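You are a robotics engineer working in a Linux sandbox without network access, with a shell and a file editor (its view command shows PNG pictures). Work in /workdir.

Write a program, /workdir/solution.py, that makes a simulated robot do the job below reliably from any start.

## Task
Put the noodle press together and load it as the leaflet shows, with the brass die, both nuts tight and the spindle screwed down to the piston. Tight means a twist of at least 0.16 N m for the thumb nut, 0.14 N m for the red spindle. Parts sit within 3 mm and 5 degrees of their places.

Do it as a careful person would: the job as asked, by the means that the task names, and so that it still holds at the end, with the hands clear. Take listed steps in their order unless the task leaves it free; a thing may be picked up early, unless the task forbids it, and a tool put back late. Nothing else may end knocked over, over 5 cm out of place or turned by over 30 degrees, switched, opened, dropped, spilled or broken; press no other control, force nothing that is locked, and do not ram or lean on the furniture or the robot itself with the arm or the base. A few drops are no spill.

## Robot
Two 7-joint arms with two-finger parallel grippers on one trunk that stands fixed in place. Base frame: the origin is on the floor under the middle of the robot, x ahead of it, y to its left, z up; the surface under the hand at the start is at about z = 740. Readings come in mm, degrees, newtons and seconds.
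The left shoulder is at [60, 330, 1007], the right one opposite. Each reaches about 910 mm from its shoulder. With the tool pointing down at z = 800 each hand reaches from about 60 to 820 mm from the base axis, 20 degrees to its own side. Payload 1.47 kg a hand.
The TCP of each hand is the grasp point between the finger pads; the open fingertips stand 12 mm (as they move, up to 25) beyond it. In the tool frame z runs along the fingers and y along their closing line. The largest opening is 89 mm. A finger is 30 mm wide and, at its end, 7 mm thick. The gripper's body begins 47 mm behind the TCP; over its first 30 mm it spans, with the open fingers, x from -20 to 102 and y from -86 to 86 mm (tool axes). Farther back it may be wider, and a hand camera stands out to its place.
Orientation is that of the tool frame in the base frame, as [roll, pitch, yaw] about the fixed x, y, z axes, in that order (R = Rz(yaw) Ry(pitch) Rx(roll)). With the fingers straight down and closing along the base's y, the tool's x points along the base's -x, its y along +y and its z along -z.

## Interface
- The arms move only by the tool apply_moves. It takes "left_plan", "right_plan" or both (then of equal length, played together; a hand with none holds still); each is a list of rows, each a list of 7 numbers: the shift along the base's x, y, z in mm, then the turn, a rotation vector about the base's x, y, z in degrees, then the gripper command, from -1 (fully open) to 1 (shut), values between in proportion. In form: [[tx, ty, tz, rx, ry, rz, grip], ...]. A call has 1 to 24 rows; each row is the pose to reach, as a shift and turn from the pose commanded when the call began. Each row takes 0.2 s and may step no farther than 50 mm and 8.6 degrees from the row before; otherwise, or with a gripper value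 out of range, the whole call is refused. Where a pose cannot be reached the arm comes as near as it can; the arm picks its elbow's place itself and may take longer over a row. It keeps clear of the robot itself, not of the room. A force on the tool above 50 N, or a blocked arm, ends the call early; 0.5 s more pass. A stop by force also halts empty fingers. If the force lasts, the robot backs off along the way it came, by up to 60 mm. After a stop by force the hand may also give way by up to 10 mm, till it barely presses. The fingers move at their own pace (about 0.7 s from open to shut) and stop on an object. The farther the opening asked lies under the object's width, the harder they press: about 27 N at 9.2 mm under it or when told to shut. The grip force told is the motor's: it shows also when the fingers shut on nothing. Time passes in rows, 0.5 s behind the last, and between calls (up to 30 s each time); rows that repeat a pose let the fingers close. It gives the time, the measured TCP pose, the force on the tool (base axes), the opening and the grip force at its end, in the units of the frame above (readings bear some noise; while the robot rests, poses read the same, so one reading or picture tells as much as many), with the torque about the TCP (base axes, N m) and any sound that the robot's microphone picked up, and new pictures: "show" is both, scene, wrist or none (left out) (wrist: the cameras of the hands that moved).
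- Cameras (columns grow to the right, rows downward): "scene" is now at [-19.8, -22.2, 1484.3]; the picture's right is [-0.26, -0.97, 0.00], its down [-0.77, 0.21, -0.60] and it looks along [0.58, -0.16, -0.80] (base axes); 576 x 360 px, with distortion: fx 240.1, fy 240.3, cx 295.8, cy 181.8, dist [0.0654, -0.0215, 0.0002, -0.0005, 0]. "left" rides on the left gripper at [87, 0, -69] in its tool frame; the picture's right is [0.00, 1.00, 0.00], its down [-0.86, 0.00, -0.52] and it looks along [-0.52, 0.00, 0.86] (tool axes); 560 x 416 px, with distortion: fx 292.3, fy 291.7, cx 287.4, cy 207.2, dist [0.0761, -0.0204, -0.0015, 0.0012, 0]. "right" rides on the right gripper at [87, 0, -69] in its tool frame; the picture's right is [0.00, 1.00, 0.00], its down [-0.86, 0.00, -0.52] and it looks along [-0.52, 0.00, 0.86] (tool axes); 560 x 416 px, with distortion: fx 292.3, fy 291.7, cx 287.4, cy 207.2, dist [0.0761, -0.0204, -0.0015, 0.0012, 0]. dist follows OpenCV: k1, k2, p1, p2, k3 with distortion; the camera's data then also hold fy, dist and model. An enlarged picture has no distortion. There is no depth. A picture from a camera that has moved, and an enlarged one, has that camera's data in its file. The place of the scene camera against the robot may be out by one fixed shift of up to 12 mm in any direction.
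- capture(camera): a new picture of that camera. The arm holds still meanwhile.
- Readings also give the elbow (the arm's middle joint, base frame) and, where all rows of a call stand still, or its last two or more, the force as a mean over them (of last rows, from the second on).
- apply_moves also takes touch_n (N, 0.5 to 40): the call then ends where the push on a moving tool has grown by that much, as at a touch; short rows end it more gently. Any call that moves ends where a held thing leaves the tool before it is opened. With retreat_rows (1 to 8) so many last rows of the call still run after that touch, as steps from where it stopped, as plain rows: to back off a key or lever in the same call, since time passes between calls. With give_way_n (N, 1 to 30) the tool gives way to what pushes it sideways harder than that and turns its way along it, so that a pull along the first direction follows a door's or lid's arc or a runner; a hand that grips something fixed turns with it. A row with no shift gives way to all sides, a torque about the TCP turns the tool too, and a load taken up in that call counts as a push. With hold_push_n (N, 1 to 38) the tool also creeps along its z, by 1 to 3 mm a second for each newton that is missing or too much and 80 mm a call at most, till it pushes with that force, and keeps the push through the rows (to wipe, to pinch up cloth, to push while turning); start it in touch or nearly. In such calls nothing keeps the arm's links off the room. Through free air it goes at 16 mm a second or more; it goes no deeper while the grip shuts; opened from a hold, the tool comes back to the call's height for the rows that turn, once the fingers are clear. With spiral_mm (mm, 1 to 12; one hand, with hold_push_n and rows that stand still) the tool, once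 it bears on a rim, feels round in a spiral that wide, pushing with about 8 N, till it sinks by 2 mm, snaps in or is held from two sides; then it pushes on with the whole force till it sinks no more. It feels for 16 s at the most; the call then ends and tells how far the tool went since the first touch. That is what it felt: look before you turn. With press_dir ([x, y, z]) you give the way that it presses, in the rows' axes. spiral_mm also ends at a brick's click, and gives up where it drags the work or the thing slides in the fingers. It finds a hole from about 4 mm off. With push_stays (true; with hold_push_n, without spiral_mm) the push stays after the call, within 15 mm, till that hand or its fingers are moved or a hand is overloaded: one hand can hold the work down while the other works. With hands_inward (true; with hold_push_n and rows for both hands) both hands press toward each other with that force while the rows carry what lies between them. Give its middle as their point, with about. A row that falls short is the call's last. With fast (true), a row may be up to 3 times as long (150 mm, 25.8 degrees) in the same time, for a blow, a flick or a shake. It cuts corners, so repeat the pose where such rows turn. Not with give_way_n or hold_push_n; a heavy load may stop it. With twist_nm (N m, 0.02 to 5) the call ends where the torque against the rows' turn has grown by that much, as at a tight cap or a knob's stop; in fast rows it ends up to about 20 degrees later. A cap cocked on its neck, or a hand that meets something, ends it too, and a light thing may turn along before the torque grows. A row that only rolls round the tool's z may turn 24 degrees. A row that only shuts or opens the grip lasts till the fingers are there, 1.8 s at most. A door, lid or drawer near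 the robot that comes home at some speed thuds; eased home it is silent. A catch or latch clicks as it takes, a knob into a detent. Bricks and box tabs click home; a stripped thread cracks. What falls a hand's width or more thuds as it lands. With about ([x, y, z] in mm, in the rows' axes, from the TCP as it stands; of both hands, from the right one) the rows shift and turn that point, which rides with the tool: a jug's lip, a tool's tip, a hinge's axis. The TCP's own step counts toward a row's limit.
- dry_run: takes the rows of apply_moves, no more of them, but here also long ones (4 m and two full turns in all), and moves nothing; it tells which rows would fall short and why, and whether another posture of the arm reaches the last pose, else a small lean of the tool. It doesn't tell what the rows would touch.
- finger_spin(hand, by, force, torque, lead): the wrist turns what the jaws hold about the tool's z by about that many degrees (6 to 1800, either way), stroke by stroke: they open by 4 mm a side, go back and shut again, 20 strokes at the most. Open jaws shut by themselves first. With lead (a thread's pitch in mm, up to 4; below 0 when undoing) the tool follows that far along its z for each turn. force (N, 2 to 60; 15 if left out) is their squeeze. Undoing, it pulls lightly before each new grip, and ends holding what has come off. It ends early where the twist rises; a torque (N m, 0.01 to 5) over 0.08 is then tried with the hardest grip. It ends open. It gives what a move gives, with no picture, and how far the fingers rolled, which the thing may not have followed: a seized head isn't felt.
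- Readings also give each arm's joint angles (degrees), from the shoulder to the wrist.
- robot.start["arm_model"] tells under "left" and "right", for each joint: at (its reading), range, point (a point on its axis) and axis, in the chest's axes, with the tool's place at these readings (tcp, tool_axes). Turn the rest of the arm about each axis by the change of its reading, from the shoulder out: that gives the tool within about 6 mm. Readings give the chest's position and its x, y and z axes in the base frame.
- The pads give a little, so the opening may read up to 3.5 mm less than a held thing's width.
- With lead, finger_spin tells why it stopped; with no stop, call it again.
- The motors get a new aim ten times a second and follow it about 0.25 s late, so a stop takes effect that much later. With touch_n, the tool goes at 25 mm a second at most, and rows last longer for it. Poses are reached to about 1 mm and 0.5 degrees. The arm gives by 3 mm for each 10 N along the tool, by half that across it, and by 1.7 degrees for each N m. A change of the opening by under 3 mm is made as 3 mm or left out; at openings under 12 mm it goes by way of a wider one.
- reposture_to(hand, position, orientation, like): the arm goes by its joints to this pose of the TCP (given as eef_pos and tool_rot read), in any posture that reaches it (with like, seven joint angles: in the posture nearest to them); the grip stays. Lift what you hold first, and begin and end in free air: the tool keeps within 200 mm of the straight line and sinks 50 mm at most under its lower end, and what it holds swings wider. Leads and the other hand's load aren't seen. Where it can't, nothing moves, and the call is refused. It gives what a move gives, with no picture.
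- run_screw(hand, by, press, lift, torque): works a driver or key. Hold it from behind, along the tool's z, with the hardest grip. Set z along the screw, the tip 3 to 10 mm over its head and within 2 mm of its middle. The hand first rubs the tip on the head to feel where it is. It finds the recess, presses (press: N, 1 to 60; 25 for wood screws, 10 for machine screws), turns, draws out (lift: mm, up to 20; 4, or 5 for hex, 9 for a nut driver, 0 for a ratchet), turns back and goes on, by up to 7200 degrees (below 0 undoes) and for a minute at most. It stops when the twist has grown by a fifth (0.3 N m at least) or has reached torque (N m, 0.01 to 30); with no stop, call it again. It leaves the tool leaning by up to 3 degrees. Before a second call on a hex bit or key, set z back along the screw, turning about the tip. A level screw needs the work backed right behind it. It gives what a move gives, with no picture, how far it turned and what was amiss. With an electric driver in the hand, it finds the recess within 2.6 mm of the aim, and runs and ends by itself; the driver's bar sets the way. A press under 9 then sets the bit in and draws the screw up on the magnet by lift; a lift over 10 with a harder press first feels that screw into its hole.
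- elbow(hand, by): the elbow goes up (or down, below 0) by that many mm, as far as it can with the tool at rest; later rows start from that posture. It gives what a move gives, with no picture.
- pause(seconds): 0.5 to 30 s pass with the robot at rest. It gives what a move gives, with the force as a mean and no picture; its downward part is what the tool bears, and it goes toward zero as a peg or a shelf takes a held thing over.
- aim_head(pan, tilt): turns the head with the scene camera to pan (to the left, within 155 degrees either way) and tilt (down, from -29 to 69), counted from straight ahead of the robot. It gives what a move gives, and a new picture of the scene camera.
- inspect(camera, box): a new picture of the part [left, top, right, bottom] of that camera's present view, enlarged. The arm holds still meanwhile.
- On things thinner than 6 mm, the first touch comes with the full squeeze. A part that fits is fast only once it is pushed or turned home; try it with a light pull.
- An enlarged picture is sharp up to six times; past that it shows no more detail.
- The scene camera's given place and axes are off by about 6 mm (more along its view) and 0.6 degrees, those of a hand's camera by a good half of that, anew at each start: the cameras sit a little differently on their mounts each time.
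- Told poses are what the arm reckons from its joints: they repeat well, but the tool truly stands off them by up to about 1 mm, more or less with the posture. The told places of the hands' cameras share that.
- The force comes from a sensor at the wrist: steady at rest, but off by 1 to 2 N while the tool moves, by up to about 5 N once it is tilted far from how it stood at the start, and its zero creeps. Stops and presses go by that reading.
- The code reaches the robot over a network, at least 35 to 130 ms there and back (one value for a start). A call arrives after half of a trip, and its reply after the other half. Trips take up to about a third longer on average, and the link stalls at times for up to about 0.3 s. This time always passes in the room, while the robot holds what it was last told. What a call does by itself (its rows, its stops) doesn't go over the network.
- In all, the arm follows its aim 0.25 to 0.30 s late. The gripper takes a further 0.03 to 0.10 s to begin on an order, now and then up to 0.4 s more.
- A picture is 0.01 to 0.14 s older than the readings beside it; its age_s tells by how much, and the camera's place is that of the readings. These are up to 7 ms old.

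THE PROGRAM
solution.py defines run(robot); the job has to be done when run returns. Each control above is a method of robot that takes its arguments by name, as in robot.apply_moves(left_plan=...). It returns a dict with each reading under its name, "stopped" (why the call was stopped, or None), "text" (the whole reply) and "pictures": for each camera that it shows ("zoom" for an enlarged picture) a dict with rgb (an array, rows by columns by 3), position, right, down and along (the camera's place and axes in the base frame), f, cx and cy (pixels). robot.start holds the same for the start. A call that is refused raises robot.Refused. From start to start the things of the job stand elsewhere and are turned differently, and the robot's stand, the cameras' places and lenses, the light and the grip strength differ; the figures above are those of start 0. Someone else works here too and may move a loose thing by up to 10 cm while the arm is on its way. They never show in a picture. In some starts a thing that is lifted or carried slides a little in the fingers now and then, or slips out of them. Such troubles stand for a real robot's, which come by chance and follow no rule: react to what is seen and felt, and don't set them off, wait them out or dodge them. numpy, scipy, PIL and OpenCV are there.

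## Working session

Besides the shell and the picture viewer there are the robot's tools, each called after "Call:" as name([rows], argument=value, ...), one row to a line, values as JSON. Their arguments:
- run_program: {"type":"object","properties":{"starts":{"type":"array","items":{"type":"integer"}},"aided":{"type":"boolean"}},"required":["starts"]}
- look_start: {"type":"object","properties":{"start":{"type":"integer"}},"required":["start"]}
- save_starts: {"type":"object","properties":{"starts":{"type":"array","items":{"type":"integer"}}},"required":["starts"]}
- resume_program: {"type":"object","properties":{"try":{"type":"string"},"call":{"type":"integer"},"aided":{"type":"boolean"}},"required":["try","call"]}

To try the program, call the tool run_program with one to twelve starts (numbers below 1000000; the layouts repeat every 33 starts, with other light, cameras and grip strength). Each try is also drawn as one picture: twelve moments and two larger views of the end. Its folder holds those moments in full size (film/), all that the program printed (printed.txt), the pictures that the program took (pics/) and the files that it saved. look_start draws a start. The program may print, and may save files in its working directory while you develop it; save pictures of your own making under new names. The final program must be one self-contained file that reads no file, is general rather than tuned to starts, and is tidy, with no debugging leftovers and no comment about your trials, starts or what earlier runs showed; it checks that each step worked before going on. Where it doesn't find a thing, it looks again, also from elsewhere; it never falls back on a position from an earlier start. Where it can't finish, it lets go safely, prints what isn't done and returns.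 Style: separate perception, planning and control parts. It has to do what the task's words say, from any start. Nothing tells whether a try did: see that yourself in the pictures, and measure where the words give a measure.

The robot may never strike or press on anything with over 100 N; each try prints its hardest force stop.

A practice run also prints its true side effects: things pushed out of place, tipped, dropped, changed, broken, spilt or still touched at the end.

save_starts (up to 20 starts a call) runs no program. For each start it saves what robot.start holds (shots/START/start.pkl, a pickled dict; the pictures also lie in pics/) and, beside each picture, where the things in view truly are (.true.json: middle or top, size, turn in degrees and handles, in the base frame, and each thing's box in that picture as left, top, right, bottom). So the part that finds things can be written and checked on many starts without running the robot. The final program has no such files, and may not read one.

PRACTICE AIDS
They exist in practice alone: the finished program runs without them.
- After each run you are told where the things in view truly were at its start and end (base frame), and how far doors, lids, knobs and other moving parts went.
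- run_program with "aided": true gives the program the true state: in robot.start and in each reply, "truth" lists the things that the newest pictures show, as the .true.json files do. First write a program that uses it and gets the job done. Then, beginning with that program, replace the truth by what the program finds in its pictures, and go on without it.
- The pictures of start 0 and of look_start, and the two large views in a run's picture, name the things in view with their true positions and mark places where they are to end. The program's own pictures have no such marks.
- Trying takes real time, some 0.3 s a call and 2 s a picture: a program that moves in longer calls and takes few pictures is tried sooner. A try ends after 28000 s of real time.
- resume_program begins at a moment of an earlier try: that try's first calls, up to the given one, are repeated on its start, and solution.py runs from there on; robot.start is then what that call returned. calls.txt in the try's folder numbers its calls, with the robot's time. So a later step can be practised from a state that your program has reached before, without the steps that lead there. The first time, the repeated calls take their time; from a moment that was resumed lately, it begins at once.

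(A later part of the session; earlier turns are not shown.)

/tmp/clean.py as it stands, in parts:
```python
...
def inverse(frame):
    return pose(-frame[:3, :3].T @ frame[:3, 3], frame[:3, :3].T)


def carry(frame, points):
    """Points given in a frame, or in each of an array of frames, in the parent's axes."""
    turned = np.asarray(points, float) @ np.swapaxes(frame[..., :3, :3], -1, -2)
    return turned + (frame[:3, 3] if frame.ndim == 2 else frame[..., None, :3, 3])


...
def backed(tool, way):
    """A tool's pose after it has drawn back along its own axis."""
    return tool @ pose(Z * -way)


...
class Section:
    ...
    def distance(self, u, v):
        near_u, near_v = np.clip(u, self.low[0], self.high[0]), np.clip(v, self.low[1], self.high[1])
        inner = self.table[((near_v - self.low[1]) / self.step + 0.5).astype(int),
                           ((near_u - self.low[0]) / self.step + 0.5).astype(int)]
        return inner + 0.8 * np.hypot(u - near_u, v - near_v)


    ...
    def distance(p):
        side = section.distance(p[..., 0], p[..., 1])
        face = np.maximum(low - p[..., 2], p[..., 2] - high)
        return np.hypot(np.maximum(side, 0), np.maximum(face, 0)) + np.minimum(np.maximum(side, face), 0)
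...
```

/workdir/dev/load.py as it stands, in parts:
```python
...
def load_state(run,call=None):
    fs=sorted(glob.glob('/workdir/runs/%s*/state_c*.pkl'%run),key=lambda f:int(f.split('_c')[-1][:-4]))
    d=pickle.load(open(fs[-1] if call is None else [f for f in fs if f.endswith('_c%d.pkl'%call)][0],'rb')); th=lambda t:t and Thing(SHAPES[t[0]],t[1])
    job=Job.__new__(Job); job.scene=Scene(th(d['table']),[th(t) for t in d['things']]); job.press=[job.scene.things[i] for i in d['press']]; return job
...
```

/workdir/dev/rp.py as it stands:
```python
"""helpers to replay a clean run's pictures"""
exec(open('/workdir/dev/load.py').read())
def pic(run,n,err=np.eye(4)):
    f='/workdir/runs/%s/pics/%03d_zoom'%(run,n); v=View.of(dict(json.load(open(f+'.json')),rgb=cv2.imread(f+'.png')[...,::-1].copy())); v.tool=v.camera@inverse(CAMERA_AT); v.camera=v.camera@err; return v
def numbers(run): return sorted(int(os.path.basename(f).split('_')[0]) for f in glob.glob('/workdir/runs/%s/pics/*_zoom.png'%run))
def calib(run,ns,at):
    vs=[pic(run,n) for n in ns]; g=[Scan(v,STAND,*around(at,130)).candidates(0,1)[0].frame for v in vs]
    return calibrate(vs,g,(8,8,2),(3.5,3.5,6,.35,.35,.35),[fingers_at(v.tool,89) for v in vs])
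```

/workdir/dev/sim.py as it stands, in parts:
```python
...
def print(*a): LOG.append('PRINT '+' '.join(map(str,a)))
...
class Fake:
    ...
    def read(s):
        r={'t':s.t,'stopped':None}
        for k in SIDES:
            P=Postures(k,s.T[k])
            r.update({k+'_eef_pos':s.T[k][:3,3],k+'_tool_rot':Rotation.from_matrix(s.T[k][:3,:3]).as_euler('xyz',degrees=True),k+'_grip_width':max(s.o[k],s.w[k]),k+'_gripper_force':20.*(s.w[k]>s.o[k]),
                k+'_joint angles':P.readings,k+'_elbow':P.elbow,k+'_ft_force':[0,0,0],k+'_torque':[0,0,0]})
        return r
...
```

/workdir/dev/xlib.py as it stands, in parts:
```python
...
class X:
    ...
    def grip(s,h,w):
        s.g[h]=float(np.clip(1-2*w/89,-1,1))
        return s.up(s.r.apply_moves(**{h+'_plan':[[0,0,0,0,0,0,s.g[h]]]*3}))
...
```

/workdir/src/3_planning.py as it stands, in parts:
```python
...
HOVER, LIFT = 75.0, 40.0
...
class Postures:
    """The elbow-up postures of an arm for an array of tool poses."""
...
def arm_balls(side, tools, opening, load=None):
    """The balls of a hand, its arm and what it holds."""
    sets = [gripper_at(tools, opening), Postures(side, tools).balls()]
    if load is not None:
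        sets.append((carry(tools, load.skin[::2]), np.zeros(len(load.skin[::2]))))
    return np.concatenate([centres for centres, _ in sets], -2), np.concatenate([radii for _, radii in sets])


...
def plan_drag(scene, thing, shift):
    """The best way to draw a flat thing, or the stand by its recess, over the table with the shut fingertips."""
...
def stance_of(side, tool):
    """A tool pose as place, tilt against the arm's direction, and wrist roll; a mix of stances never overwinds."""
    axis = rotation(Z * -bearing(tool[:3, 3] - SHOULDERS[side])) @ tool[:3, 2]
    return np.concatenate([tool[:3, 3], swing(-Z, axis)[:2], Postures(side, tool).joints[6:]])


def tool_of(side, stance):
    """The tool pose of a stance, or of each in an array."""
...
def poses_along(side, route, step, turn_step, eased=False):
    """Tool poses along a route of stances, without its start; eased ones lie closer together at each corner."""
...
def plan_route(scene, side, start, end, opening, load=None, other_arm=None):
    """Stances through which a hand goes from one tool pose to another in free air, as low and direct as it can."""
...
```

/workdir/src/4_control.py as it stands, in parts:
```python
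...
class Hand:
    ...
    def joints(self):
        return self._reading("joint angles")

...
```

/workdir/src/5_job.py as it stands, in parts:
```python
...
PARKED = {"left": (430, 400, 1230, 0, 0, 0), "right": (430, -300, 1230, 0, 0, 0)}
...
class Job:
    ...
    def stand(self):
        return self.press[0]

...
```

```bash
cd /workdir && cp dev/sol_046.py solution.py; grep -v " J " runs/051_start207/log.txt | cut -c1-220 | head -150
```

```text
[8 20s] == step 0
[20 45s] calibrated right [-1.85  1.7  -2.11] [ 0.13  0.21 -0.18] 0.53 [680.2  149.96 740.  ] 90.94
[20 45s] == step 0
[31 69s] calibrated left [ 0.8   0.46 -9.56] [-0.11  0.24 -0.03] 0.55 [679.55 150.24 740.  ] 91.12
[31 69s] == step 0
[40 81s] head [-0.16 -2.32  0.64] [-0.27  0.41 -0.13] [0.66, 0.66, 0.66]
[41 81s]    found dough board [ 556.62 -206.26  742.45] 0 0.98 2.34 0.46
[41 81s]    found spindle rest [ 736.22 -180.53  754.51] 0 0.83 2.21 0.64
[41 81s]    found dish [503.69 202.41 758.29] 0 0.67 2.17 0.78
[41 81s]    found cradle [667.5  371.49 746.22] 0 0.76 2.10 0.69
[41 81s]    found dough [509.     9.83 766.87] 2 0.87 2.09 0.37
[41 81s]    found piston [ 574.73 -317.94  756.58] 0 0.64 2.03 0.95
[41 81s]    found brass die [471.02 389.25 750.29] 0 0.61 2.03 0.81
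[41 81s]    found steel die [505.96 542.12 750.4 ] 0 0.58 1.99 0.85
[41 81s]    found barrel [ 697.51 -314.81  774.64] 0 0.54 1.78 0.72
[41 81s]    found cross bar [ 640.31 -146.17  748.72] 0 0.55 1.69 0.59
[41 81s]    found thumb nut [883.77 -64.67 748.23] 0 0.45 1.54 0.64
[41 81s]    found spindle [711.55 -22.47 755.96] 70 0.48 1.46 0.44
[41 81s] == step 0
[41 81s] == step 0
[41 81s] == step 0
[41 81s] == step 0
[41 81s] == step 0
[41 81s] == step 0
[41 81s] == step 0
[41 81s] == step 0
[41 81s] forward thumb nut {} 29.11
[46 120s] look thumb nut (([ 2.26, -0.13,  0.23]), 0.86, 2.4, 0.68, 0.0)
[46 120s]       err [0.03 1.2  0.47]
[46 120s] approach gaps 4.50 4.74
[51 127s] closed thumb nut 29.20 28.1 push [-0.1 -0.3 -0.2]
[53 129s]       err [ 0.91  1.26 -0.64]
[53 129s] load [ 0.06 -0.08  0.32] [-0.03  1.89 -0.06] 0.90 depth 10.00
[54 134s] PRINT setback: INJECT unseen thumb nut
[54 134s] == step 0
[70 171s]    suspect [ 515.66 -425.61  747.92] 0.43 1.78 (0, 0.76, 2.26, 0.61)
[70 171s] == step 0
[78 175s]    suspect [673.04  47.5  783.19] 0.42 1.34 None
[79 175s]    suspect [724.29 321.72 769.23] 0.31 0.86 None
[82 183s]    suspect [702.73 212.19 783.17] 0.42 1.55 (90, 0.38, 1.44, 0.0)
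[83 183s]    suspect [688.72 324.89 769.2 ] 0.60 1.24 None
[84 183s]    suspect [747.88 329.1  769.26] 0.38 1.21 None
[88 193s] look up there thumb nut [-0.44  0.05  0.54] 0.17
[88 193s]       err [-148.07  135.74   35.74]
[88 193s] look thumb nut None
[90 193s]    suspect [747.86 240.67 754.91] 0.24 1.01 (90, 0.24, 1.02, 0.03)
[93 199s]    suspect [861.9   94.67 747.62] 0.57 1.90 (0, 0.85, 2.35, 0.64)
[93 199s] drags [('right', ([-55.,   0.,   0.]), (1.0), (10.2)), ('right', ([-48., -27.,   0.]), (1.3), (10.6)), ('left', ([48., 27.,  0.]), (1.6), (11.6)), ('left', ([55.,  0.,  0.]), (2.0), (12.3))]
[98 242s] drag from [664.2 150.4 793.4] planned [663.92 150.24 792.48] [-0.2  0.1  0.1] [ 0.58 -0.   -0.82]
[99 245s] drag to [620.9 147.4 793.9] [21.4  2.7 12.3]
[100 247s] drag to [604.3 148.7 794. ] [20.1  0.1 14. ]
[103 250s] stand expected [624.55 150.24 740.  ] 91.12
[116 275s] calibrated right [-1.84  1.27 -2.04] [ 0.06  0.28 -0.18] 0.51 [622.27 149.56 740.  ] 89.68
[116 275s] forward thumb nut {} 18.10
[120 292s] look thumb nut (([-0.08,  0.46,  0.03]), 0.9, 2.38, 0.62, 0.0)
[120 292s]       err [-0.18 -0.24  0.44]
[120 292s] approach gaps 4.96 4.80
[125 300s] closed thumb nut 30.00 28.2 push [-0.4 -0.5  0.2]
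[127 301s]       err [-0.48  0.32  0.6 ]
[127 301s] load [-0.06 -0.67 -0.25] [-0.15 -0.41 -0.11] 0.92 depth 9.00
[128 304s] STOP apply_moves stopped in row 8 (left hand): the held thing left the tool; the commanded pose is now the measured one
[128 304s] PRINT setback: the thumb nut slipped in the left hand
[128 304s] == step 0
[132 308s] lost thumb nut at [854.94  95.16 921.52]
[136 314s]    suspect [858.31  93.29 747.93] 0.48 1.74 (0, 0.8, 2.27, 0.67)
[136 314s] forward thumb nut {} 8.82
[139 330s] look thumb nut (([-0.03, -0.18,  0.28]), 0.79, 2.2, 0.52, 0.0)
[139 330s]       err [ 0.3  -1.11  0.34]
[139 330s] approach gaps 6.12 6.40
[144 338s] closed thumb nut 30.00 28.4 push [ 0.2  0.  -0. ]
[146 339s]       err [-0.28 -0.75 -0.59]
[146 339s] load [0.01 0.67 0.74] [-0.07  0.3   0.01] 0.87 depth 10.00
[148 345s]       err [-0.35 -1.07 -0.7 ]
[148 345s] load [-0.06  0.03 -0.3 ] [-0.07 -0.29  0.01] 0.87 depth 10.00
[156 361s] drag from [634.4 149.1 793.3] planned [634.64 149.73 792.48] [-0.4 -0.2  0.3] [ 0.57 -0.   -0.82]
[157 364s] drag to [671.2 157.5 795.1] [-12.6   0.1  12. ]
[158 365s] drag to [671.4 157.1 795.2] [-20.9   4.   13.2]
[159 367s] drag to [683.5 147.7 797.2] [-12.2   5.8  13.1]
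[162 370s] stand expected [659.55 150.   740.  ] 89.68
[174 393s] calibrated right [-1.86  1.93 -2.29] [ 0.18  0.21 -0.24] 0.54 [658.44 120.29 740.  ] 69.96
[178 407s] drag from [664.6 132.4 793.3] planned [664.88 131.73 792.48] [-0.6 -0.3  0.2] [ 0.57  0.   -0.82]
[179 409s] drag to [677.1 144.1 794.7] [-14.3 -16.8  15.9]
[180 410s] drag to [680.  148.8 795.3] [-11.  -17.6  13.5]
[183 413s] stand expected [668.03 133.89 740.  ] 69.96
[183 413s] winding [[ 678.  157.  828.  -22.  -28.   68.]
 [ 626.  120. 1007.   11.  -24.  -66.]]
[194 434s] calibrated right [-1.32  1.24 -2.29] [ 0.1   0.15 -0.1 ] 0.51 [666.43 130.45 740.  ] 69.75
[194 434s] drags [('right', ([-48.,  28.,   0.]), (1.0), (9.4)), ('right', ([-35.,  20.,   0.]), (0.9), (9.8)), ('right', ([-55.,   0.,   0.]), (0.9), (10.0)), ('right', ([-40.,   0.,   0.]), (0.8), (10.1))]
[195 467s] STOP apply_moves stopped in row 11 (right hand): the force on the tool passed its limit at 50 N (the readings are from after the stop); the commanded pose is now the measured one
[195 467s] PRINT setback: the right arm stopped: stopped in row 11 (right hand): the force on the tool passed its limit at 50 N (the readings are from after the stop); the commanded pose is now the measured one
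[195 467s] == step 0
[197 472s] drags [('right', ([-48.,  28.,   0.]), (1.0), (9.4)), ('right', ([-35.,  20.,   0.]), (0.9), (9.8)), ('right', ([-55.,   0.,   0.]), (0.9), (10.0)), ('right', ([-40.,   0.,   0.]), (0.8), (10.1))]
[201 510s] drag from [653.1 137.7 793.5] planned [652.7  137.74 792.48] [-0.2 -0.3  0.2] [ 0.56 -0.1  -0.82]
[202 513s] drag to [618.3 156.2 794.8] [15.3 -9.8 15.1]
[203 515s] drag to [602.5 167.  795.5] [ 17.5 -10.5  14.2]
[206 518s] stand expected [618.8  157.95 740.  ] 69.75
[217 539s] calibrated right [-1.7   1.36 -2.19] [ 0.1   0.22 -0.15] 0.51 [619.29 162.55 740.  ] 73.03
[217 539s] forward thumb nut {} 17.47
[220 555s] look thumb nut (([-0.22,  0.42, -0.16]), 0.93, 2.43, 0.63, 0.0)
[220 555s]       err [-0.65 -0.36  0.44]
[220 555s] approach gaps 3.54 3.45
[225 563s] closed thumb nut 29.20 28.0 push [-0.   0.1  0.1]
[227 565s]       err [-1.02  0.45 -0.48]
[227 565s] load [ 0.79 -0.21  0.24] [-0.01 -0.63 -0.01] 0.91 depth 10.00
[232 576s]       err [0.22 0.82 0.18]
[232 576s] load [ 0.27 -0.17 -0.18] [-0.03 -0.46 -0.02] 0.93 depth 10.50
[243 603s] drag from [629.8 154.9 793.2] planned [629.26 154.95 792.48] [-0.2 -0.3  0.5] [ 0.56 -0.1  -0.82]
[244 605s] drag to [651.4 147.8 794.3] [-20.    6.7  14.2]
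[245 607s] drag to [664.4 136.5 795.1] [-20.1  12.   14.5]
[246 608s] drag to [675.5 122.1 795. ] [-7.4  8.4 12.5]
[249 611s] stand expected [649.9  141.71 740.  ] 73.03
[249 611s] winding [[680. 108. 820. -25. -24.  78.]
 [580. 160. 998.   0. -16. -81.]]
[259 632s] calibrated right [-1.24  1.03 -2.15] [ 0.04  0.16 -0.12] 0.53 [651.34 124.41 740.  ] 66.31
[259 632s] == step 0
[259 632s] == step 0
[259 632s] plans dish [('Carry', (2.5), 'left', (0, 0, 0))]
[262 645s] look dish (([0.27, 0.12, 1.5 ]), 0.81, 2.2, 0.61, 0.0)
[262 645s]       err [-0.03  0.53  0.79]
[262 645s] approach gaps 20.89 22.40
[267 653s] closed dish 6.80 27.4 push [-0.2 -0.1  0.1]
[269 654s]       err [-0.15  0.18 -0.11]
[269 654s] load [ 0.05 -0.97  0.48] [-0.29 -0.28 -0.02] 0.80 depth 14.00
[271 662s]       err [-0.18  0.68  0.07]
[271 662s] load [ 0.44 -0.3   0.33] [ 0.33  0.07 -0.07] 0.81 depth 14.00
[272 662s] press [-0.77 -0.05  0.37] 0.04 0.71
[276 668s] lower left -0.65
[277 668s]       err [-0.89 -0.1   0.22]
[277 668s] load [-0.39  0.19 -0.26] [-0.13  0.03 -0.05] 0.82 depth 14.00
[277 668s] inserted -0.29
[279 672s] PRINT INJECT press 32 mm -6 deg, 2 parts
[280 672s] press [-1.13 -1.71  0.15] -0.10 0.10
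[280 672s] PRINT setback: the press isn't seen where it stood
[280 672s] == step 0
[283 676s] press [-0.52  1.13 -0.81] 0.24 0.09
[283 676s] press [  6.25 -30.66   0.02] 5.98 0.52
[283 676s] press [ 49.15 119.94  -1.7 ] 21.72 0.18
[283 676s] PRINT refound, off by 0.9
[284 676s] press [-0.1  -0.34 -0.37] -0.04 0.62
[285 676s] placed dish [ 0.47 -0.46  0.44] 0.05 0.84
[285 676s]       err [-0.47  0.83  0.61]
[285 676s] == step 1
[285 676s] plans cradle [('Carry', (5.1), 'left', (0, 5, 0))]
[287 684s] look cradle (([-0.46, -0.4 ,  2.17]), 0.68, 1.54, 0.18, 0.0)
[287 684s]       err [0.04 0.09 0.39]
[287 684s] approach gaps 3.37 5.55
[292 691s] closed cradle 18.00 27.9 push [-0.1  0.2 -0.2]
[294 693s]       err [-0.67  0.56 -0.1 ]
[294 693s] load [0.06 0.4  0.49] [-0.22 -0.3  -0.21] 0.62 depth 10.00
[294 693s] lookout cradle [-55.  80.   0.] [0.   0.67]
```

```bash
cd /workdir && grep -E "^\[(18[3-9]|19[0-9]|20[0-1]) " runs/051_start207/log.txt | cut -c1-260; sed -n 190,203p runs/051_start207/calls.txt; ls runs/051_start207 | grep -E "state_c(1[3-9].|20.)\.|^v0[0-4]"| tr '\n' ' '; ls runs/051_start207/film; ls runs/051_start207/pics | sed -n 1,400p | tr '\n' ' ' | sed 's/[0-9]*_[a-z]*.json//g'
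```

```text
[183 413s] stand expected [668.03 133.89 740.  ] 69.96
[183 413s] winding [[ 678.  157.  828.  -22.  -28.   68.]
[194 434s] calibrated right [-1.32  1.24 -2.29] [ 0.1   0.15 -0.1 ] 0.51 [666.43 130.45 740.  ] 69.75
[194 434s] drags [('right', ([-48.,  28.,   0.]), (1.0), (9.4)), ('right', ([-35.,  20.,   0.]), (0.9), (9.8)), ('right', ([-55.,   0.,   0.]), (0.9), (10.0)), ('right', ([-40.,   0.,   0.]), (0.8), (10.1))]
[195 467s] STOP apply_moves stopped in row 11 (right hand): the force on the tool passed its limit at 50 N (the readings are from after the stop); the commanded pose is now the measured one
[195 467s] PRINT setback: the right arm stopped: stopped in row 11 (right hand): the force on the tool passed its limit at 50 N (the readings are from after the stop); the commanded pose is now the measured one
[195 467s] == step 0
[197 472s] drags [('right', ([-48.,  28.,   0.]), (1.0), (9.4)), ('right', ([-35.,  20.,   0.]), (0.9), (9.8)), ('right', ([-55.,   0.,   0.]), (0.9), (10.0)), ('right', ([-40.,   0.,   0.]), (0.8), (10.1))]
[201 510s] drag from [653.1 137.7 793.5] planned [652.7  137.74 792.48] [-0.2 -0.3  0.2] [ 0.56 -0.1  -0.82]
190 428.9 s apply_moves
191 429.0 s inspect
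192 432.9 s apply_moves
193 434.1 s reposture_to
194 434.1 s inspect
195 466.7 s apply_moves
196 467.9 s apply_moves
197 471.6 s apply_moves
198 505.0 s apply_moves
199 506.2 s apply_moves
200 507.6 s apply_moves
201 509.6 s apply_moves
202 512.8 s apply_moves
203 514.6 s apply_moves
state_c195.pkl v001_head.jpg v001_head.pkl v002_look.jpg v002_look.pkl v003_load.jpg v003_load.pkl v004_search.jpg v004_search.pkl v005_suspect.jpg v005_suspect.pkl v006_search.jpg v006_search.pkl v007_suspect.jpg v007_suspect.pkl v008_suspect.jpg v008_suspect.pkl v009_search.jpg v009_search.pkl v010_suspect.jpg v010_suspect.pkl v011_suspect.jpg v011_suspect.pkl v012_suspect.jpg v012_suspect.pkl v013_look.jpg v013_look.pkl v014_look.jpg v014_look.pkl v015_search.jpg v015_search.pkl v016_suspect.jpg v016_suspect.pkl v017_search.jpg v017_search.pkl v018_suspect.jpg v018_suspect.pkl v019_dragged.jpg v019_dragged.pkl v020_look.jpg v020_look.pkl v021_load.jpg v021_load.pkl v022_search.jpg v022_search.pkl v023_suspect.jpg v023_suspect.pkl v024_look.jpg v024_look.pkl v025_load.jpg v025_load.pkl v026_load.jpg v026_load.pkl v027_dragged.jpg v027_dragged.pkl v028_dragged.jpg v028_dragged.pkl v029_dragged.jpg v029_dragged.pkl v030_look.jpg v030_look.pkl v031_load.jpg v031_load.pkl v032_load.jpg v032_load.pkl v033_dragged.jpg v033_dragged.pkl v034_look.jpg v034_look.pkl v035_load.jpg v035_load.pkl v036_load.jpg v036_load.pkl v037_press.jpg v037_press.pkl v038_load.jpg v038_load.pkl v039_afar.jpg v039_afar.pkl v040_press.jpg v040_press.pkl v041_placed.jpg v041_placed.pkl v042_look.jpg v042_look.pkl v043_load.jpg v043_load.pkl v044_load.jpg v044_load.pkl v045_press.jpg v045_press.pkl v046_load.jpg v046_load.pkl v047_press.jpg v047_press.pkl v048_placed.jpg v048_placed.pkl v049_look.jpg v049_look.pkl 00_0s.png
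01_40s.png
02_121s.png
03_175s.png
04_286s.png
05_467s.png
06_664s.png
07_1011s.png
08_1180s.png
09_1378s.png
10_1705s.png
11_1980s.png
 000_left.png  000_right.png  000_scene.png  009_scene.png  010_zoom.png  015_zoom.png  018_zoom.png  022_zoom.png  025_zoom.png  029_zoom.png  033_zoom.png  037_zoom.png  040_zoom.png  044_scene.png  045_zoom.png  046_zoom.png  047_zoom.png  048_zoom.png  049_zoom.png  050_zoom.png  051_zoom.png  057_zoom.png  066_zoom.png  086_zoom.png  087_zoom.png  090_zoom.png  091_zoom.png  092_zoom.png  093_zoom.png  094_zoom.png  095_zoom.png  096_zoom.png  097_zoom.png  099_zoom.png  100_zoom.png  101_zoom.png  102_zoom.png  1038_zoom.png  1040_zoom.png  1044_zoom.png  1049_zoom.png  1053_zoom.png  1054_zoom.png  1069_zoom.png  1070_zoom.png  107_zoom.png  108_zoom.png  109_zoom.png  111_zoom.png  112_zoom.png  123_zoom.png  129_zoom.png  133_zoom.png  137_zoom.png  139_zoom.png  144_zoom.png  152_zoom.png  160_zoom.png  161_zoom.png  165_zoom.png  172_zoom.png  175_zoom.png  188_zoom.png  194_zoom.png  197_zoom.png  201_zoom.png  203_zoom.png  211_zoom.png  217_zoom.png  219_zoom.png  222_zoom.png  225_zoom.png  237_zoom.png  243_zoom.png  245_zoom.png  248_zoom.png  251_zoom.png  254_zoom.png  262_zoom.png  267_zoom.png  283_zoom.png  288_zoom.png  290_zoom.png  292_zoom.png  296_zoom.png  299_zoom.png  306_zoom.png  308_zoom.png  309_zoom.png  315_zoom.png  318_zoom.png  321_zoom.png  322_zoom.png  323_zoom.png  325_zoom.png  332_zoom.png  334_zoom.png  335_zoom.png  345_zoom.png  348_zoom.png  349_zoom.png  351_zoom.png  358_zoom.png  374_zoom.png  375_zoom.png  378_zoom.png  385_zoom.png  387_zoom.png  388_zoom.png  398_zoom.png  401_zoom.png  402_zoom.png  405_zoom.png  417_zoom.png  418_zoom.png  421_zoom.png  428_zoom.png  430_zoom.png  437_zoom.png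  444_zoom.png  448_zoom.png  449_zoom.png  454_zoom.png  457_zoom.png  458_zoom.png  463_zoom.png  474_zoom.png  476_zoom.png  477_zoom.png  482_zoom.png  485_zoom.png  486_zoom.png  490_zoom.png  504_zoom.png  505_zoom.png  507_zoom.png  520_zoom.png  521_zoom.png  523_zoom.png  531_zoom.png  534_zoom.png  535_zoom.png  542_zoom.png  543_zoom.png  546_zoom.png  553_zoom.png  555_zoom.png  556_zoom.png  561_zoom.png  565_zoom.png  567_zoom.png  568_zoom.png  576_zoom.png  579_zoom.png  580_zoom.png  584_zoom.png  591_zoom.png  594_zoom.png  595_zoom.png  605_zoom.png  624_zoom.png  625_zoom.png  764_zoom.png  765_zoom.png  768_zoom.png  775_zoom.png  777_zoom.png  778_zoom.png  786_zoom.png  804_zoom.png  805_zoom.png  911_zoom.png  912_zoom.png  915_zoom.png  917_zoom.png  924_zoom.png  929_zoom.png  930_zoom.png  943_zoom.png  956_zoom.png  957_zoom.png 
```

```bash
cd /workdir && export OMP_NUM_THREADS=1 && cat > /tmp/c.py <<'EOF'
exec(open('/workdir/dev/rp.py').read())
run='051_start207'
job=load_state(run,195); sc=job.scene
start=pic(run,225).tool
print(stance_of('right',start))
d=plan_drag(sc,job.stand,np.array([-47.63,27.5,0])); tool=job.stand.frame@d.take.grip.frame; end=backed(tool,HOVER)
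other=arm_balls('left',tool_of('left',PARKED['left']),44)
r=plan_route(sc,'right',start,end,89,None,other); print(np.round(r))
tools=poses_along('right',r,42,7.5,eased=True)
for i,t in enumerate(tools):
    c,rad=arm_balls('right',t,14); g=job.stand.distance(c)-rad; k=g.argmin()
    c2,rad2=arm_balls('right',t,89); g2=job.stand.distance(c2)-rad2
    print(i+1,t[:3,3],Postures('right',t).joints.round(),'gap14 %.1f'%g[k],carry(inverse(t),c[k]),'gap89 %.1f'%g2.min())
print(carry(job.stand.frame,[(80,0,215),(-80,0,215)]))
EOF
python3 /tmp/c.py
```

```text
[648.11  13.14 966.82  11.07 -24.15  82.69]
[[648.  13. 967.  11. -24.  83.]
 [648.  13. 967.  11. -24.  83.]
 [648.  13. 967.   7.  -7.  83.]
 [610. 145. 915. -16.  -7.  85.]
 [610. 145. 915. -27. -22.  85.]
 [610. 145. 854. -27. -22.  85.]]
1 [648.11  13.14 966.82] [28. 26.  0. 90. 17. 43. 83.] gap14 19.8 [-12.5  -10.    21.96] gap89 45.2
2 [648.11  13.14 966.82] [28. 29.  0. 85. 14. 49. 83.] gap14 19.1 [-12.5  -10.    21.96] gap89 43.9
3 [648.11  13.14 966.82] [28. 32.  0. 77. 10. 58. 83.] gap14 18.8 [-12.5  -10.    21.96] gap89 39.7
4 [648.11  13.14 966.82] [28. 36.  0. 69.  8. 66. 83.] gap14 18.6 [-12.5  -10.    21.96] gap89 37.1
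5 [648.11  13.14 966.82] [28. 39.  0. 64.  7. 70. 83.] gap14 18.6 [-12.5  -10.    21.96] gap89 36.1
6 [645.47  22.38 963.19] [29. 39.  0. 64.  6. 70. 83.] gap14 9.6 [-12.5  -10.    21.96] gap89 32.5
7 [640.19  40.83 955.95] [32. 41.  0. 62.  2. 70. 83.] gap14 -4.2 [-12.5  -10.     8.96] gap89 31.9
8 [633.55  64.06 946.84] [35. 43.  0. 60. -2. 70. 84.] gap14 -3.5 [ 6.   10.   21.96] gap89 32.9
9 [626.76  87.8  937.53] [38. 46.  0. 56. -7. 71. 84.] gap14 8.1 [12.5  10.   21.96] gap89 26.1
10 [619.67 112.57 927.81] [ 42.  50.   0.  51. -11.  73.  84.] gap14 30.9 [12.5  10.   21.96] gap89 29.3
11 [613.61 133.78 919.48] [ 45.  55.   0.  45. -15.  75.  85.] gap14 47.7 [12.5  10.   21.96] gap89 35.8
12 [610.34 145.21 915.  ] [ 46.  58.   0.  40. -17.  77.  85.] gap14 51.9 [ 93.   0. -82.] gap89 36.8
13 [610.34 145.21 915.  ] [ 46.  55.   0.  46. -19.  73.  85.] gap14 53.5 [ 93.   0. -82.] gap89 38.6
14 [610.34 145.21 915.  ] [ 47.  50.   0.  55. -22.  66.  85.] gap14 56.7 [ 93.   0. -82.] gap89 40.8
15 [610.34 145.21 915.  ] [ 47.  47.   0.  63. -27.  60.  85.] gap14 57.0 [12.5  10.   21.96] gap89 40.2
16 [610.34 145.21 915.  ] [ 48.  44.   0.  69. -32.  55.  85.] gap14 56.8 [  4.    17.   -21.04] gap89 37.8
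17 [610.34 145.21 915.  ] [ 48.  43.   0.  72. -37.  52.  85.] gap14 56.6 [  4.    17.   -21.04] gap89 36.1
18 [610.34 145.21 915.  ] [ 48.  42.   0.  74. -39.  51.  85.] gap14 56.4 [  4.    17.   -21.04] gap89 35.4
19 [610.34 145.21 904.82] [ 48.  43.   0.  74. -39.  50.  85.] gap14 54.9 [  4.    17.   -21.04] gap89 35.2
20 [610.34 145.21 884.46] [ 48.  44.   0.  75. -41.  48.  85.] gap14 54.6 [  0.    37.66 -62.  ] gap89 34.7
21 [610.34 145.21 864.09] [ 47.  46.   0.  76. -42.  46.  85.] gap14 52.3 [  0.    37.66 -62.  ] gap89 34.3
22 [610.34 145.21 853.91] [ 47.  46.   0.  76. -43.  46.  85.] gap14 52.0 [  0.    37.66 -62.  ] gap89 34.2
[[694.12 205.51 955.  ]
 [638.73  55.4  955.  ]]
```

View /workdir/runs/051_start207/film/05_467s.png

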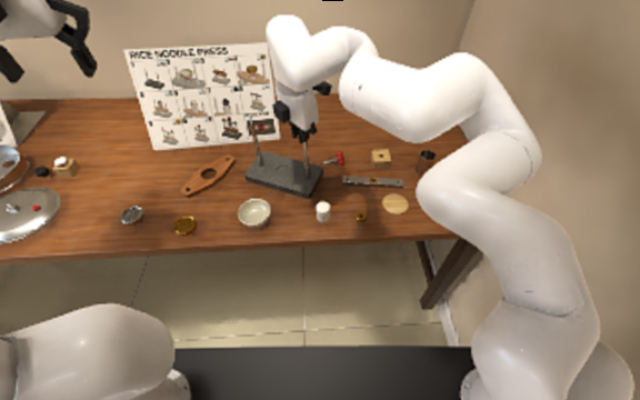

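```bash
cd /workdir && grep -h -A7 "INJECT press" runs/051*/log.txt | grep -v " J \|== step" | grep "\] press" | awk '{print $NF}' | tr '\n' ' '; echo; grep -h "\] press" runs/051*/log.txt | awk '{print $NF}' | sort -n | tr '\n' ' '; echo; grep -h "approach gaps" runs/051*/log.txt | awk '{print $5"/"$6}' | sort -n | head -30 | tr '\n' ' '; grep -h -B1 -A14 "INJECT unseen" runs/051_start{111,121,206}/log.txt | grep -v " J \|err \|== step" | cut -c1-170 | head -120
```

```text
0.07 0.12 0.54 0.10 0.11 0.12 0.54 0.09 0.09 0.53 0.11 0.19 0.15 0.58 0.11 0.13 0.15 0.48 0.14 0.11 0.09 0.10 0.10 0.17 0.18 0.52 0.11 0.11 0.16 0.51 0.14 0.10 0.13 0.12 0.10 0.13 0.10 0.09 0.52 0.18 0.15 0.12 0.57 0.08 0.13 0.13 0.09 0.15 
0.07 0.08 0.08 0.09 0.09 0.09 0.09 0.09 0.09 0.09 0.10 0.10 0.10 0.10 0.10 0.10 0.10 0.10 0.10 0.10 0.11 0.11 0.11 0.11 0.11 0.11 0.11 0.12 0.12 0.12 0.12 0.13 0.13 0.13 0.13 0.13 0.14 0.14 0.15 0.15 0.15 0.15 0.16 0.17 0.18 0.18 0.19 0.23 0.40 0.40 0.41 0.43 0.43 0.43 0.44 0.44 0.45 0.46 0.46 0.46 0.47 0.48 0.48 0.48 0.48 0.48 0.49 0.49 0.49 0.49 0.49 0.49 0.49 0.50 0.50 0.50 0.50 0.50 0.51 0.51 0.51 0.51 0.52 0.52 0.52 0.52 0.52 0.52 0.52 0.52 0.52 0.52 0.52 0.52 0.52 0.52 0.52 0.53 0.53 0.53 0.53 0.53 0.53 0.53 0.53 0.54 0.54 0.54 0.54 0.54 0.54 0.54 0.54 0.54 0.54 0.55 0.55 0.55 0.55 0.55 0.55 0.55 0.55 0.55 0.56 0.56 0.56 0.56 0.56 0.57 0.57 0.58 0.58 0.58 0.58 0.58 0.59 0.59 0.59 0.59 0.59 0.59 0.60 0.61 0.62 0.62 0.63 0.63 0.63 0.64 0.65 0.65 0.65 0.66 0.71 0.74 
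3.18/3.63 3.37/5.55 3.46/4.04 3.46/4.74 3.54/3.45 3.71/4.73 3.94/4.60 4.28/4.08 4.47/4.96 4.50/4.74 4.66/5.61 4.96/4.80 5.77/5.87 6.12/6.40 6.24/6.46 6.37/6.59 6.37/6.71 6.53/7.44 6.54/6.62 7.40/7.62 7.47/7.59 7.59/7.68 7.61/7.56 7.71/7.74 7.75/7.80 7.84/13.56 8.77/9.85 10.38/11.68 11.61/9.02 11.96/12.27 [109 217s] load [0.43 0.1  0.18] [-0.09 -0.48 -0.01] 0.90 depth 9.00
[110 222s] PRINT setback: INJECT unseen brass die
[126 261s]    suspect [560.49 230.1  749.86] 0.50 1.90 (0, 0.87, 2.32, 0.62)
[126 261s] plans brass die [('Carry', (5.4), 'left', (0, 5, 180))]
[129 269s] look brass die (([ 0.01, -0.16,  0.07]), 0.86, 2.35, 0.7, 0.0)
[129 269s] approach gaps 13.91 13.99
[134 277s] closed brass die 57.00 28.1 push [ 0.4 -0.2 -0.1]
[136 279s] load [-0.18 -0.26 -0.16] [-0.14 -0.39 -0.01] 0.85 depth 10.00
[139 288s] load [0.28 0.22 0.45] [-0.05  0.31 -0.01] 0.87 depth 10.00
[140 288s] press [0.48 0.26 0.18] 0.11 0.52
[144 294s] lower left 0.71
--
[215 404s] load [-0.54 -0.12  0.82] [0.16 0.34 0.04] 0.74 depth 12.00
[216 410s] PRINT setback: INJECT unseen piston
[231 445s]    suspect [ 580.97 -280.92  756.27] 0.61 1.54 (0, 0.82, 2.09, 0.3)
[231 445s] plans piston [('Carry', (4.6), 'right', (0, 15, 180))]
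[233 449s] look piston (([0.2 , 0.66, 0.37]), 0.66, 1.97, 0.66, 0.0)
[233 449s] approach gaps 20.37 20.75
[238 457s] closed piston 18.10 28.2 push [-0.   0.1 -0. ]
[240 458s] load [ 0.65 -0.98 -0.84] [0.26 1.84 0.07] 0.73 depth 12.00
[243 466s] load [-0.11  0.16  0.02] [-0.06  1.06 -0.01] 0.67 depth 12.00
[243 466s] PRINT INJECT press 17 mm -7 deg, 6 parts
[244 466s] press [3.57 3.56 1.29] 0.06 0.11
[244 466s] PRINT setback: the press isn't seen where it stood
--
[729 1307s] closed spindle 46.60 27.9 push [ 0.1  -0.2  -0.09]
[733 1315s] PRINT setback: INJECT unseen spindle
[737 1322s]    suspect [ 556.28 -140.85  755.66] 0.39 1.07 (70, 0.44, 1.25, 0.14)
[739 1331s] look spindle (([-0.29,  1.02, -0.72]), 0.51, 1.56, 0.53, 71.3)
[741 1331s]    suspect [ 557.42 -143.32  754.46] 0.54 1.53 (71, 0.54, 1.58, 0.55)
[741 1331s] plans spindle [('Carry', (14.8), 'right', (0, 60, 180))]
[744 1343s] look spindle (([-1.4 ,  0.26, -0.31]), 0.59, 1.57, 0.47, 71.1)
[744 1343s] approach gaps 11.61 9.02
[749 1353s] closed spindle 47.40 27.8 push [0.2 0.  0. ]
[751 1355s] load [-0.2   0.68  1.29] [-3.17  2.1   1.23] 0.85 depth 15.00
[751 1355s] lookout spindle [  0. -80.   0.] [0.34 0.99]
--
[101 194s] load [0.27 0.66 0.22] [ 0.14 -0.38 -0.  ] 0.77 depth 10.00
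[103 201s] PRINT setback: INJECT unseen brass die
[118 237s]    suspect [439.28 443.84 748.62] 0.48 1.77 (0, 0.88, 2.35, 0.67)
[118 237s] plans brass die [('Carry', (5.4), 'left', (0, 0, 180))]
[120 241s] look brass die (([ 0.02, -0.41,  0.42]), 0.85, 2.24, 0.54, 0.0)
[120 241s] approach gaps 13.57 13.98
[125 249s] closed brass die 56.90 28.0 push [ 0.1  0.1 -0.3]
[127 250s] load [-0.03  0.03 -0.21] [-0.05 -0.13  0.  ] 0.77 depth 10.00
[130 258s] load [-0.06  0.42 -0.13] [-0.03 -0.17 -0.  ] 0.81 depth 10.00
[131 258s] press [-0.7   0.12 -0.14] 0.04 0.50
[135 265s] lower left 0.56
--
[150 287s] load [ 0.5   0.29 -0.76] [-0.04 -0.26 -0.01] 0.73 depth 15.00
[151 292s] PRINT setback: INJECT unseen barrel
[165 324s]    suspect [ 467.55 -129.39  772.9 ] 0.44 1.73 (0, 0.87, 2.06, 0.65)
[165 324s] plans barrel [('Carry', (1.9), 'left', (0, 5, 180))]
[170 338s] look barrel (([-0.26, -1.  ,  0.47]), 0.8, 1.99, 0.51, 0.0)
[170 338s] approach gaps 30.00 30.00
[175 345s] closed barrel 47.50 27.9 push [-0.  -0.2  0.2]
[177 346s] load [ 0.21  0.08 -1.23] [-0.12 -0.56 -0.01] 0.74 depth 15.00
[180 353s] load [ 0.04 -0.03  0.88] [-0.02  0.54 -0.  ] 0.74 depth 15.00
[181 353s] press [0.2  0.4  0.25] -0.11 0.54
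[185 360s] lower left 0.33
--
[256 459s] closed cross bar 28.10 28.3 push [-0.2 -0.  -0. ]
[260 467s] PRINT setback: INJECT unseen cross bar
[263 470s]    suspect [ 532.73 -488.75  750.64] 0.35 1.39 (0, 0.6, 1.71, 0.27)
[263 470s] plans cross bar [('Carry', (7.6), 'right', (0, -10, 0))]
[265 476s] look cross bar (([-0.78, -0.21,  1.28]), 0.46, 1.61, 0.42, 0.0)
[267 476s]    suspect [ 531.42 -487.16  749.65] 0.46 1.43 (0, 0.46, 1.59, 0.41)
[268 476s]    suspect [ 521.44 -457.74  748.53] 0.21 1.17 (180, 0.2, 1.06, 0.54)
[268 476s] approach gaps 3.46 4.74
[273 487s] closed cross bar 28.10 27.8 push [ 0.5 -0.2 -0.2]
[275 488s] load [0.32 0.08 1.47] [-0.11 -0.38  0.01] 0.73 depth 9.00
[275 488s] lookout cross bar [  0. -80.  50.] [0.11 1.  ]
[277 494s] load [0.28 0.34 0.08] [ 0.04 -0.52  0.05] 0.68 depth 10.00
--
[64 142s] closed cradle 17.90 28.1 push [ 0.4 -0.3  0.1]
[68 150s] PRINT setback: INJECT unseen cradle
[71 155s]    suspect [714.41 306.4  746.91] 0.76 1.89 (0, 0.74, 2.0, 0.41)
[71 155s] plans cradle [('Carry', (5.6), 'left', (0, 0, 0))]
[73 161s] look cradle (([-0.26,  0.34,  0.1 ]), 0.68, 1.66, 0.23, 0.0)
[73 161s] approach gaps 5.77 5.87
[78 168s] closed cradle 17.90 28.2 push [-0.1  0.2  0.3]
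[80 170s] load [ 0.45  0.61 -0.2 ] [-0.28  0.19 -0.05] 0.68 depth 10.00
[80 170s] lookout cradle [-55. -80.  25.] [0.   0.99]
[83 178s] load [-0.09  0.05  0.38] [-0.02  0.01  0.02] 0.75 depth 10.00
[84 178s] press [-0.06 -0.14  0.27] 0.09 0.66
[90 186s]    dip -0.50 [-0.4   0.39  0.31] [-0.07 -0.05 -0.  ]
--
[173 310s] load [-0.01  0.57  0.02] [-0.07 -0.14  0.06] 0.83 depth 12.00
[174 315s] PRINT setback: INJECT unseen dough
[188 346s]    suspect [ 439.87 -249.31  764.9 ] 0.52 1.47 (0, 0.75, 2.06, 0.41)
[188 346s] plans dough [('Carry', (3.6), 'right', (0, 0, 180))]
[190 354s] look dough (([ 0.28, -0.94,  0.35]), 0.86, 2.16, 0.6, 0.0)
[190 354s] approach gaps 30.00 30.00
[195 362s] closed dough 34.10 2.6 push [0.7 0.3 1.3]
[201 368s] load [-0.15  0.24 -0.27] [ 0.01 -0.24  0.05] 0.84 depth 11.00
[203 373s] load [ 0.25 -0.01 -0.17] [ 0.08  0.26 -0.08] 0.79 depth 11.00
[204 373s] press [-0.18 -0.42  0.31] -0.28 0.52
[208 382s] lower left -3.58
--
[283 493s] load [ 0.55  0.98 -0.14] [ 0.31 -0.29 -0.02] 0.90 depth 9.00
[285 501s] PRINT setback: INJECT unseen thumb nut
[299 536s]    suspect [ 441.28 -279.24  747.31] 0.58 1.75 (0, 0.9, 2.29, 0.57)
[299 536s] plans thumb nut [('Carry', (4.0), 'right', (0, 5, 0))]
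[301 542s] look thumb nut (([ 0.04, -0.73,  0.12]), 0.82, 2.25, 0.58, 0.0)
[301 542s] approach gaps 7.47 7.59
[306 550s] closed thumb nut 29.60 27.9 push [-0.3 -0.1 -0. ]
[308 552s] load [ 0.22  1.01 -0.14] [ 0.28 -0.24 -0.02] 0.89 depth 10.00
[311 560s] load [-0.25 -0.27 -0.38] [ 0.04  0.09 -0.  ] 0.88 depth 11.00
[312 560s] press [0.63 0.28 1.4 ] 0.00 0.49
[316 566s] lower left -1.61
```

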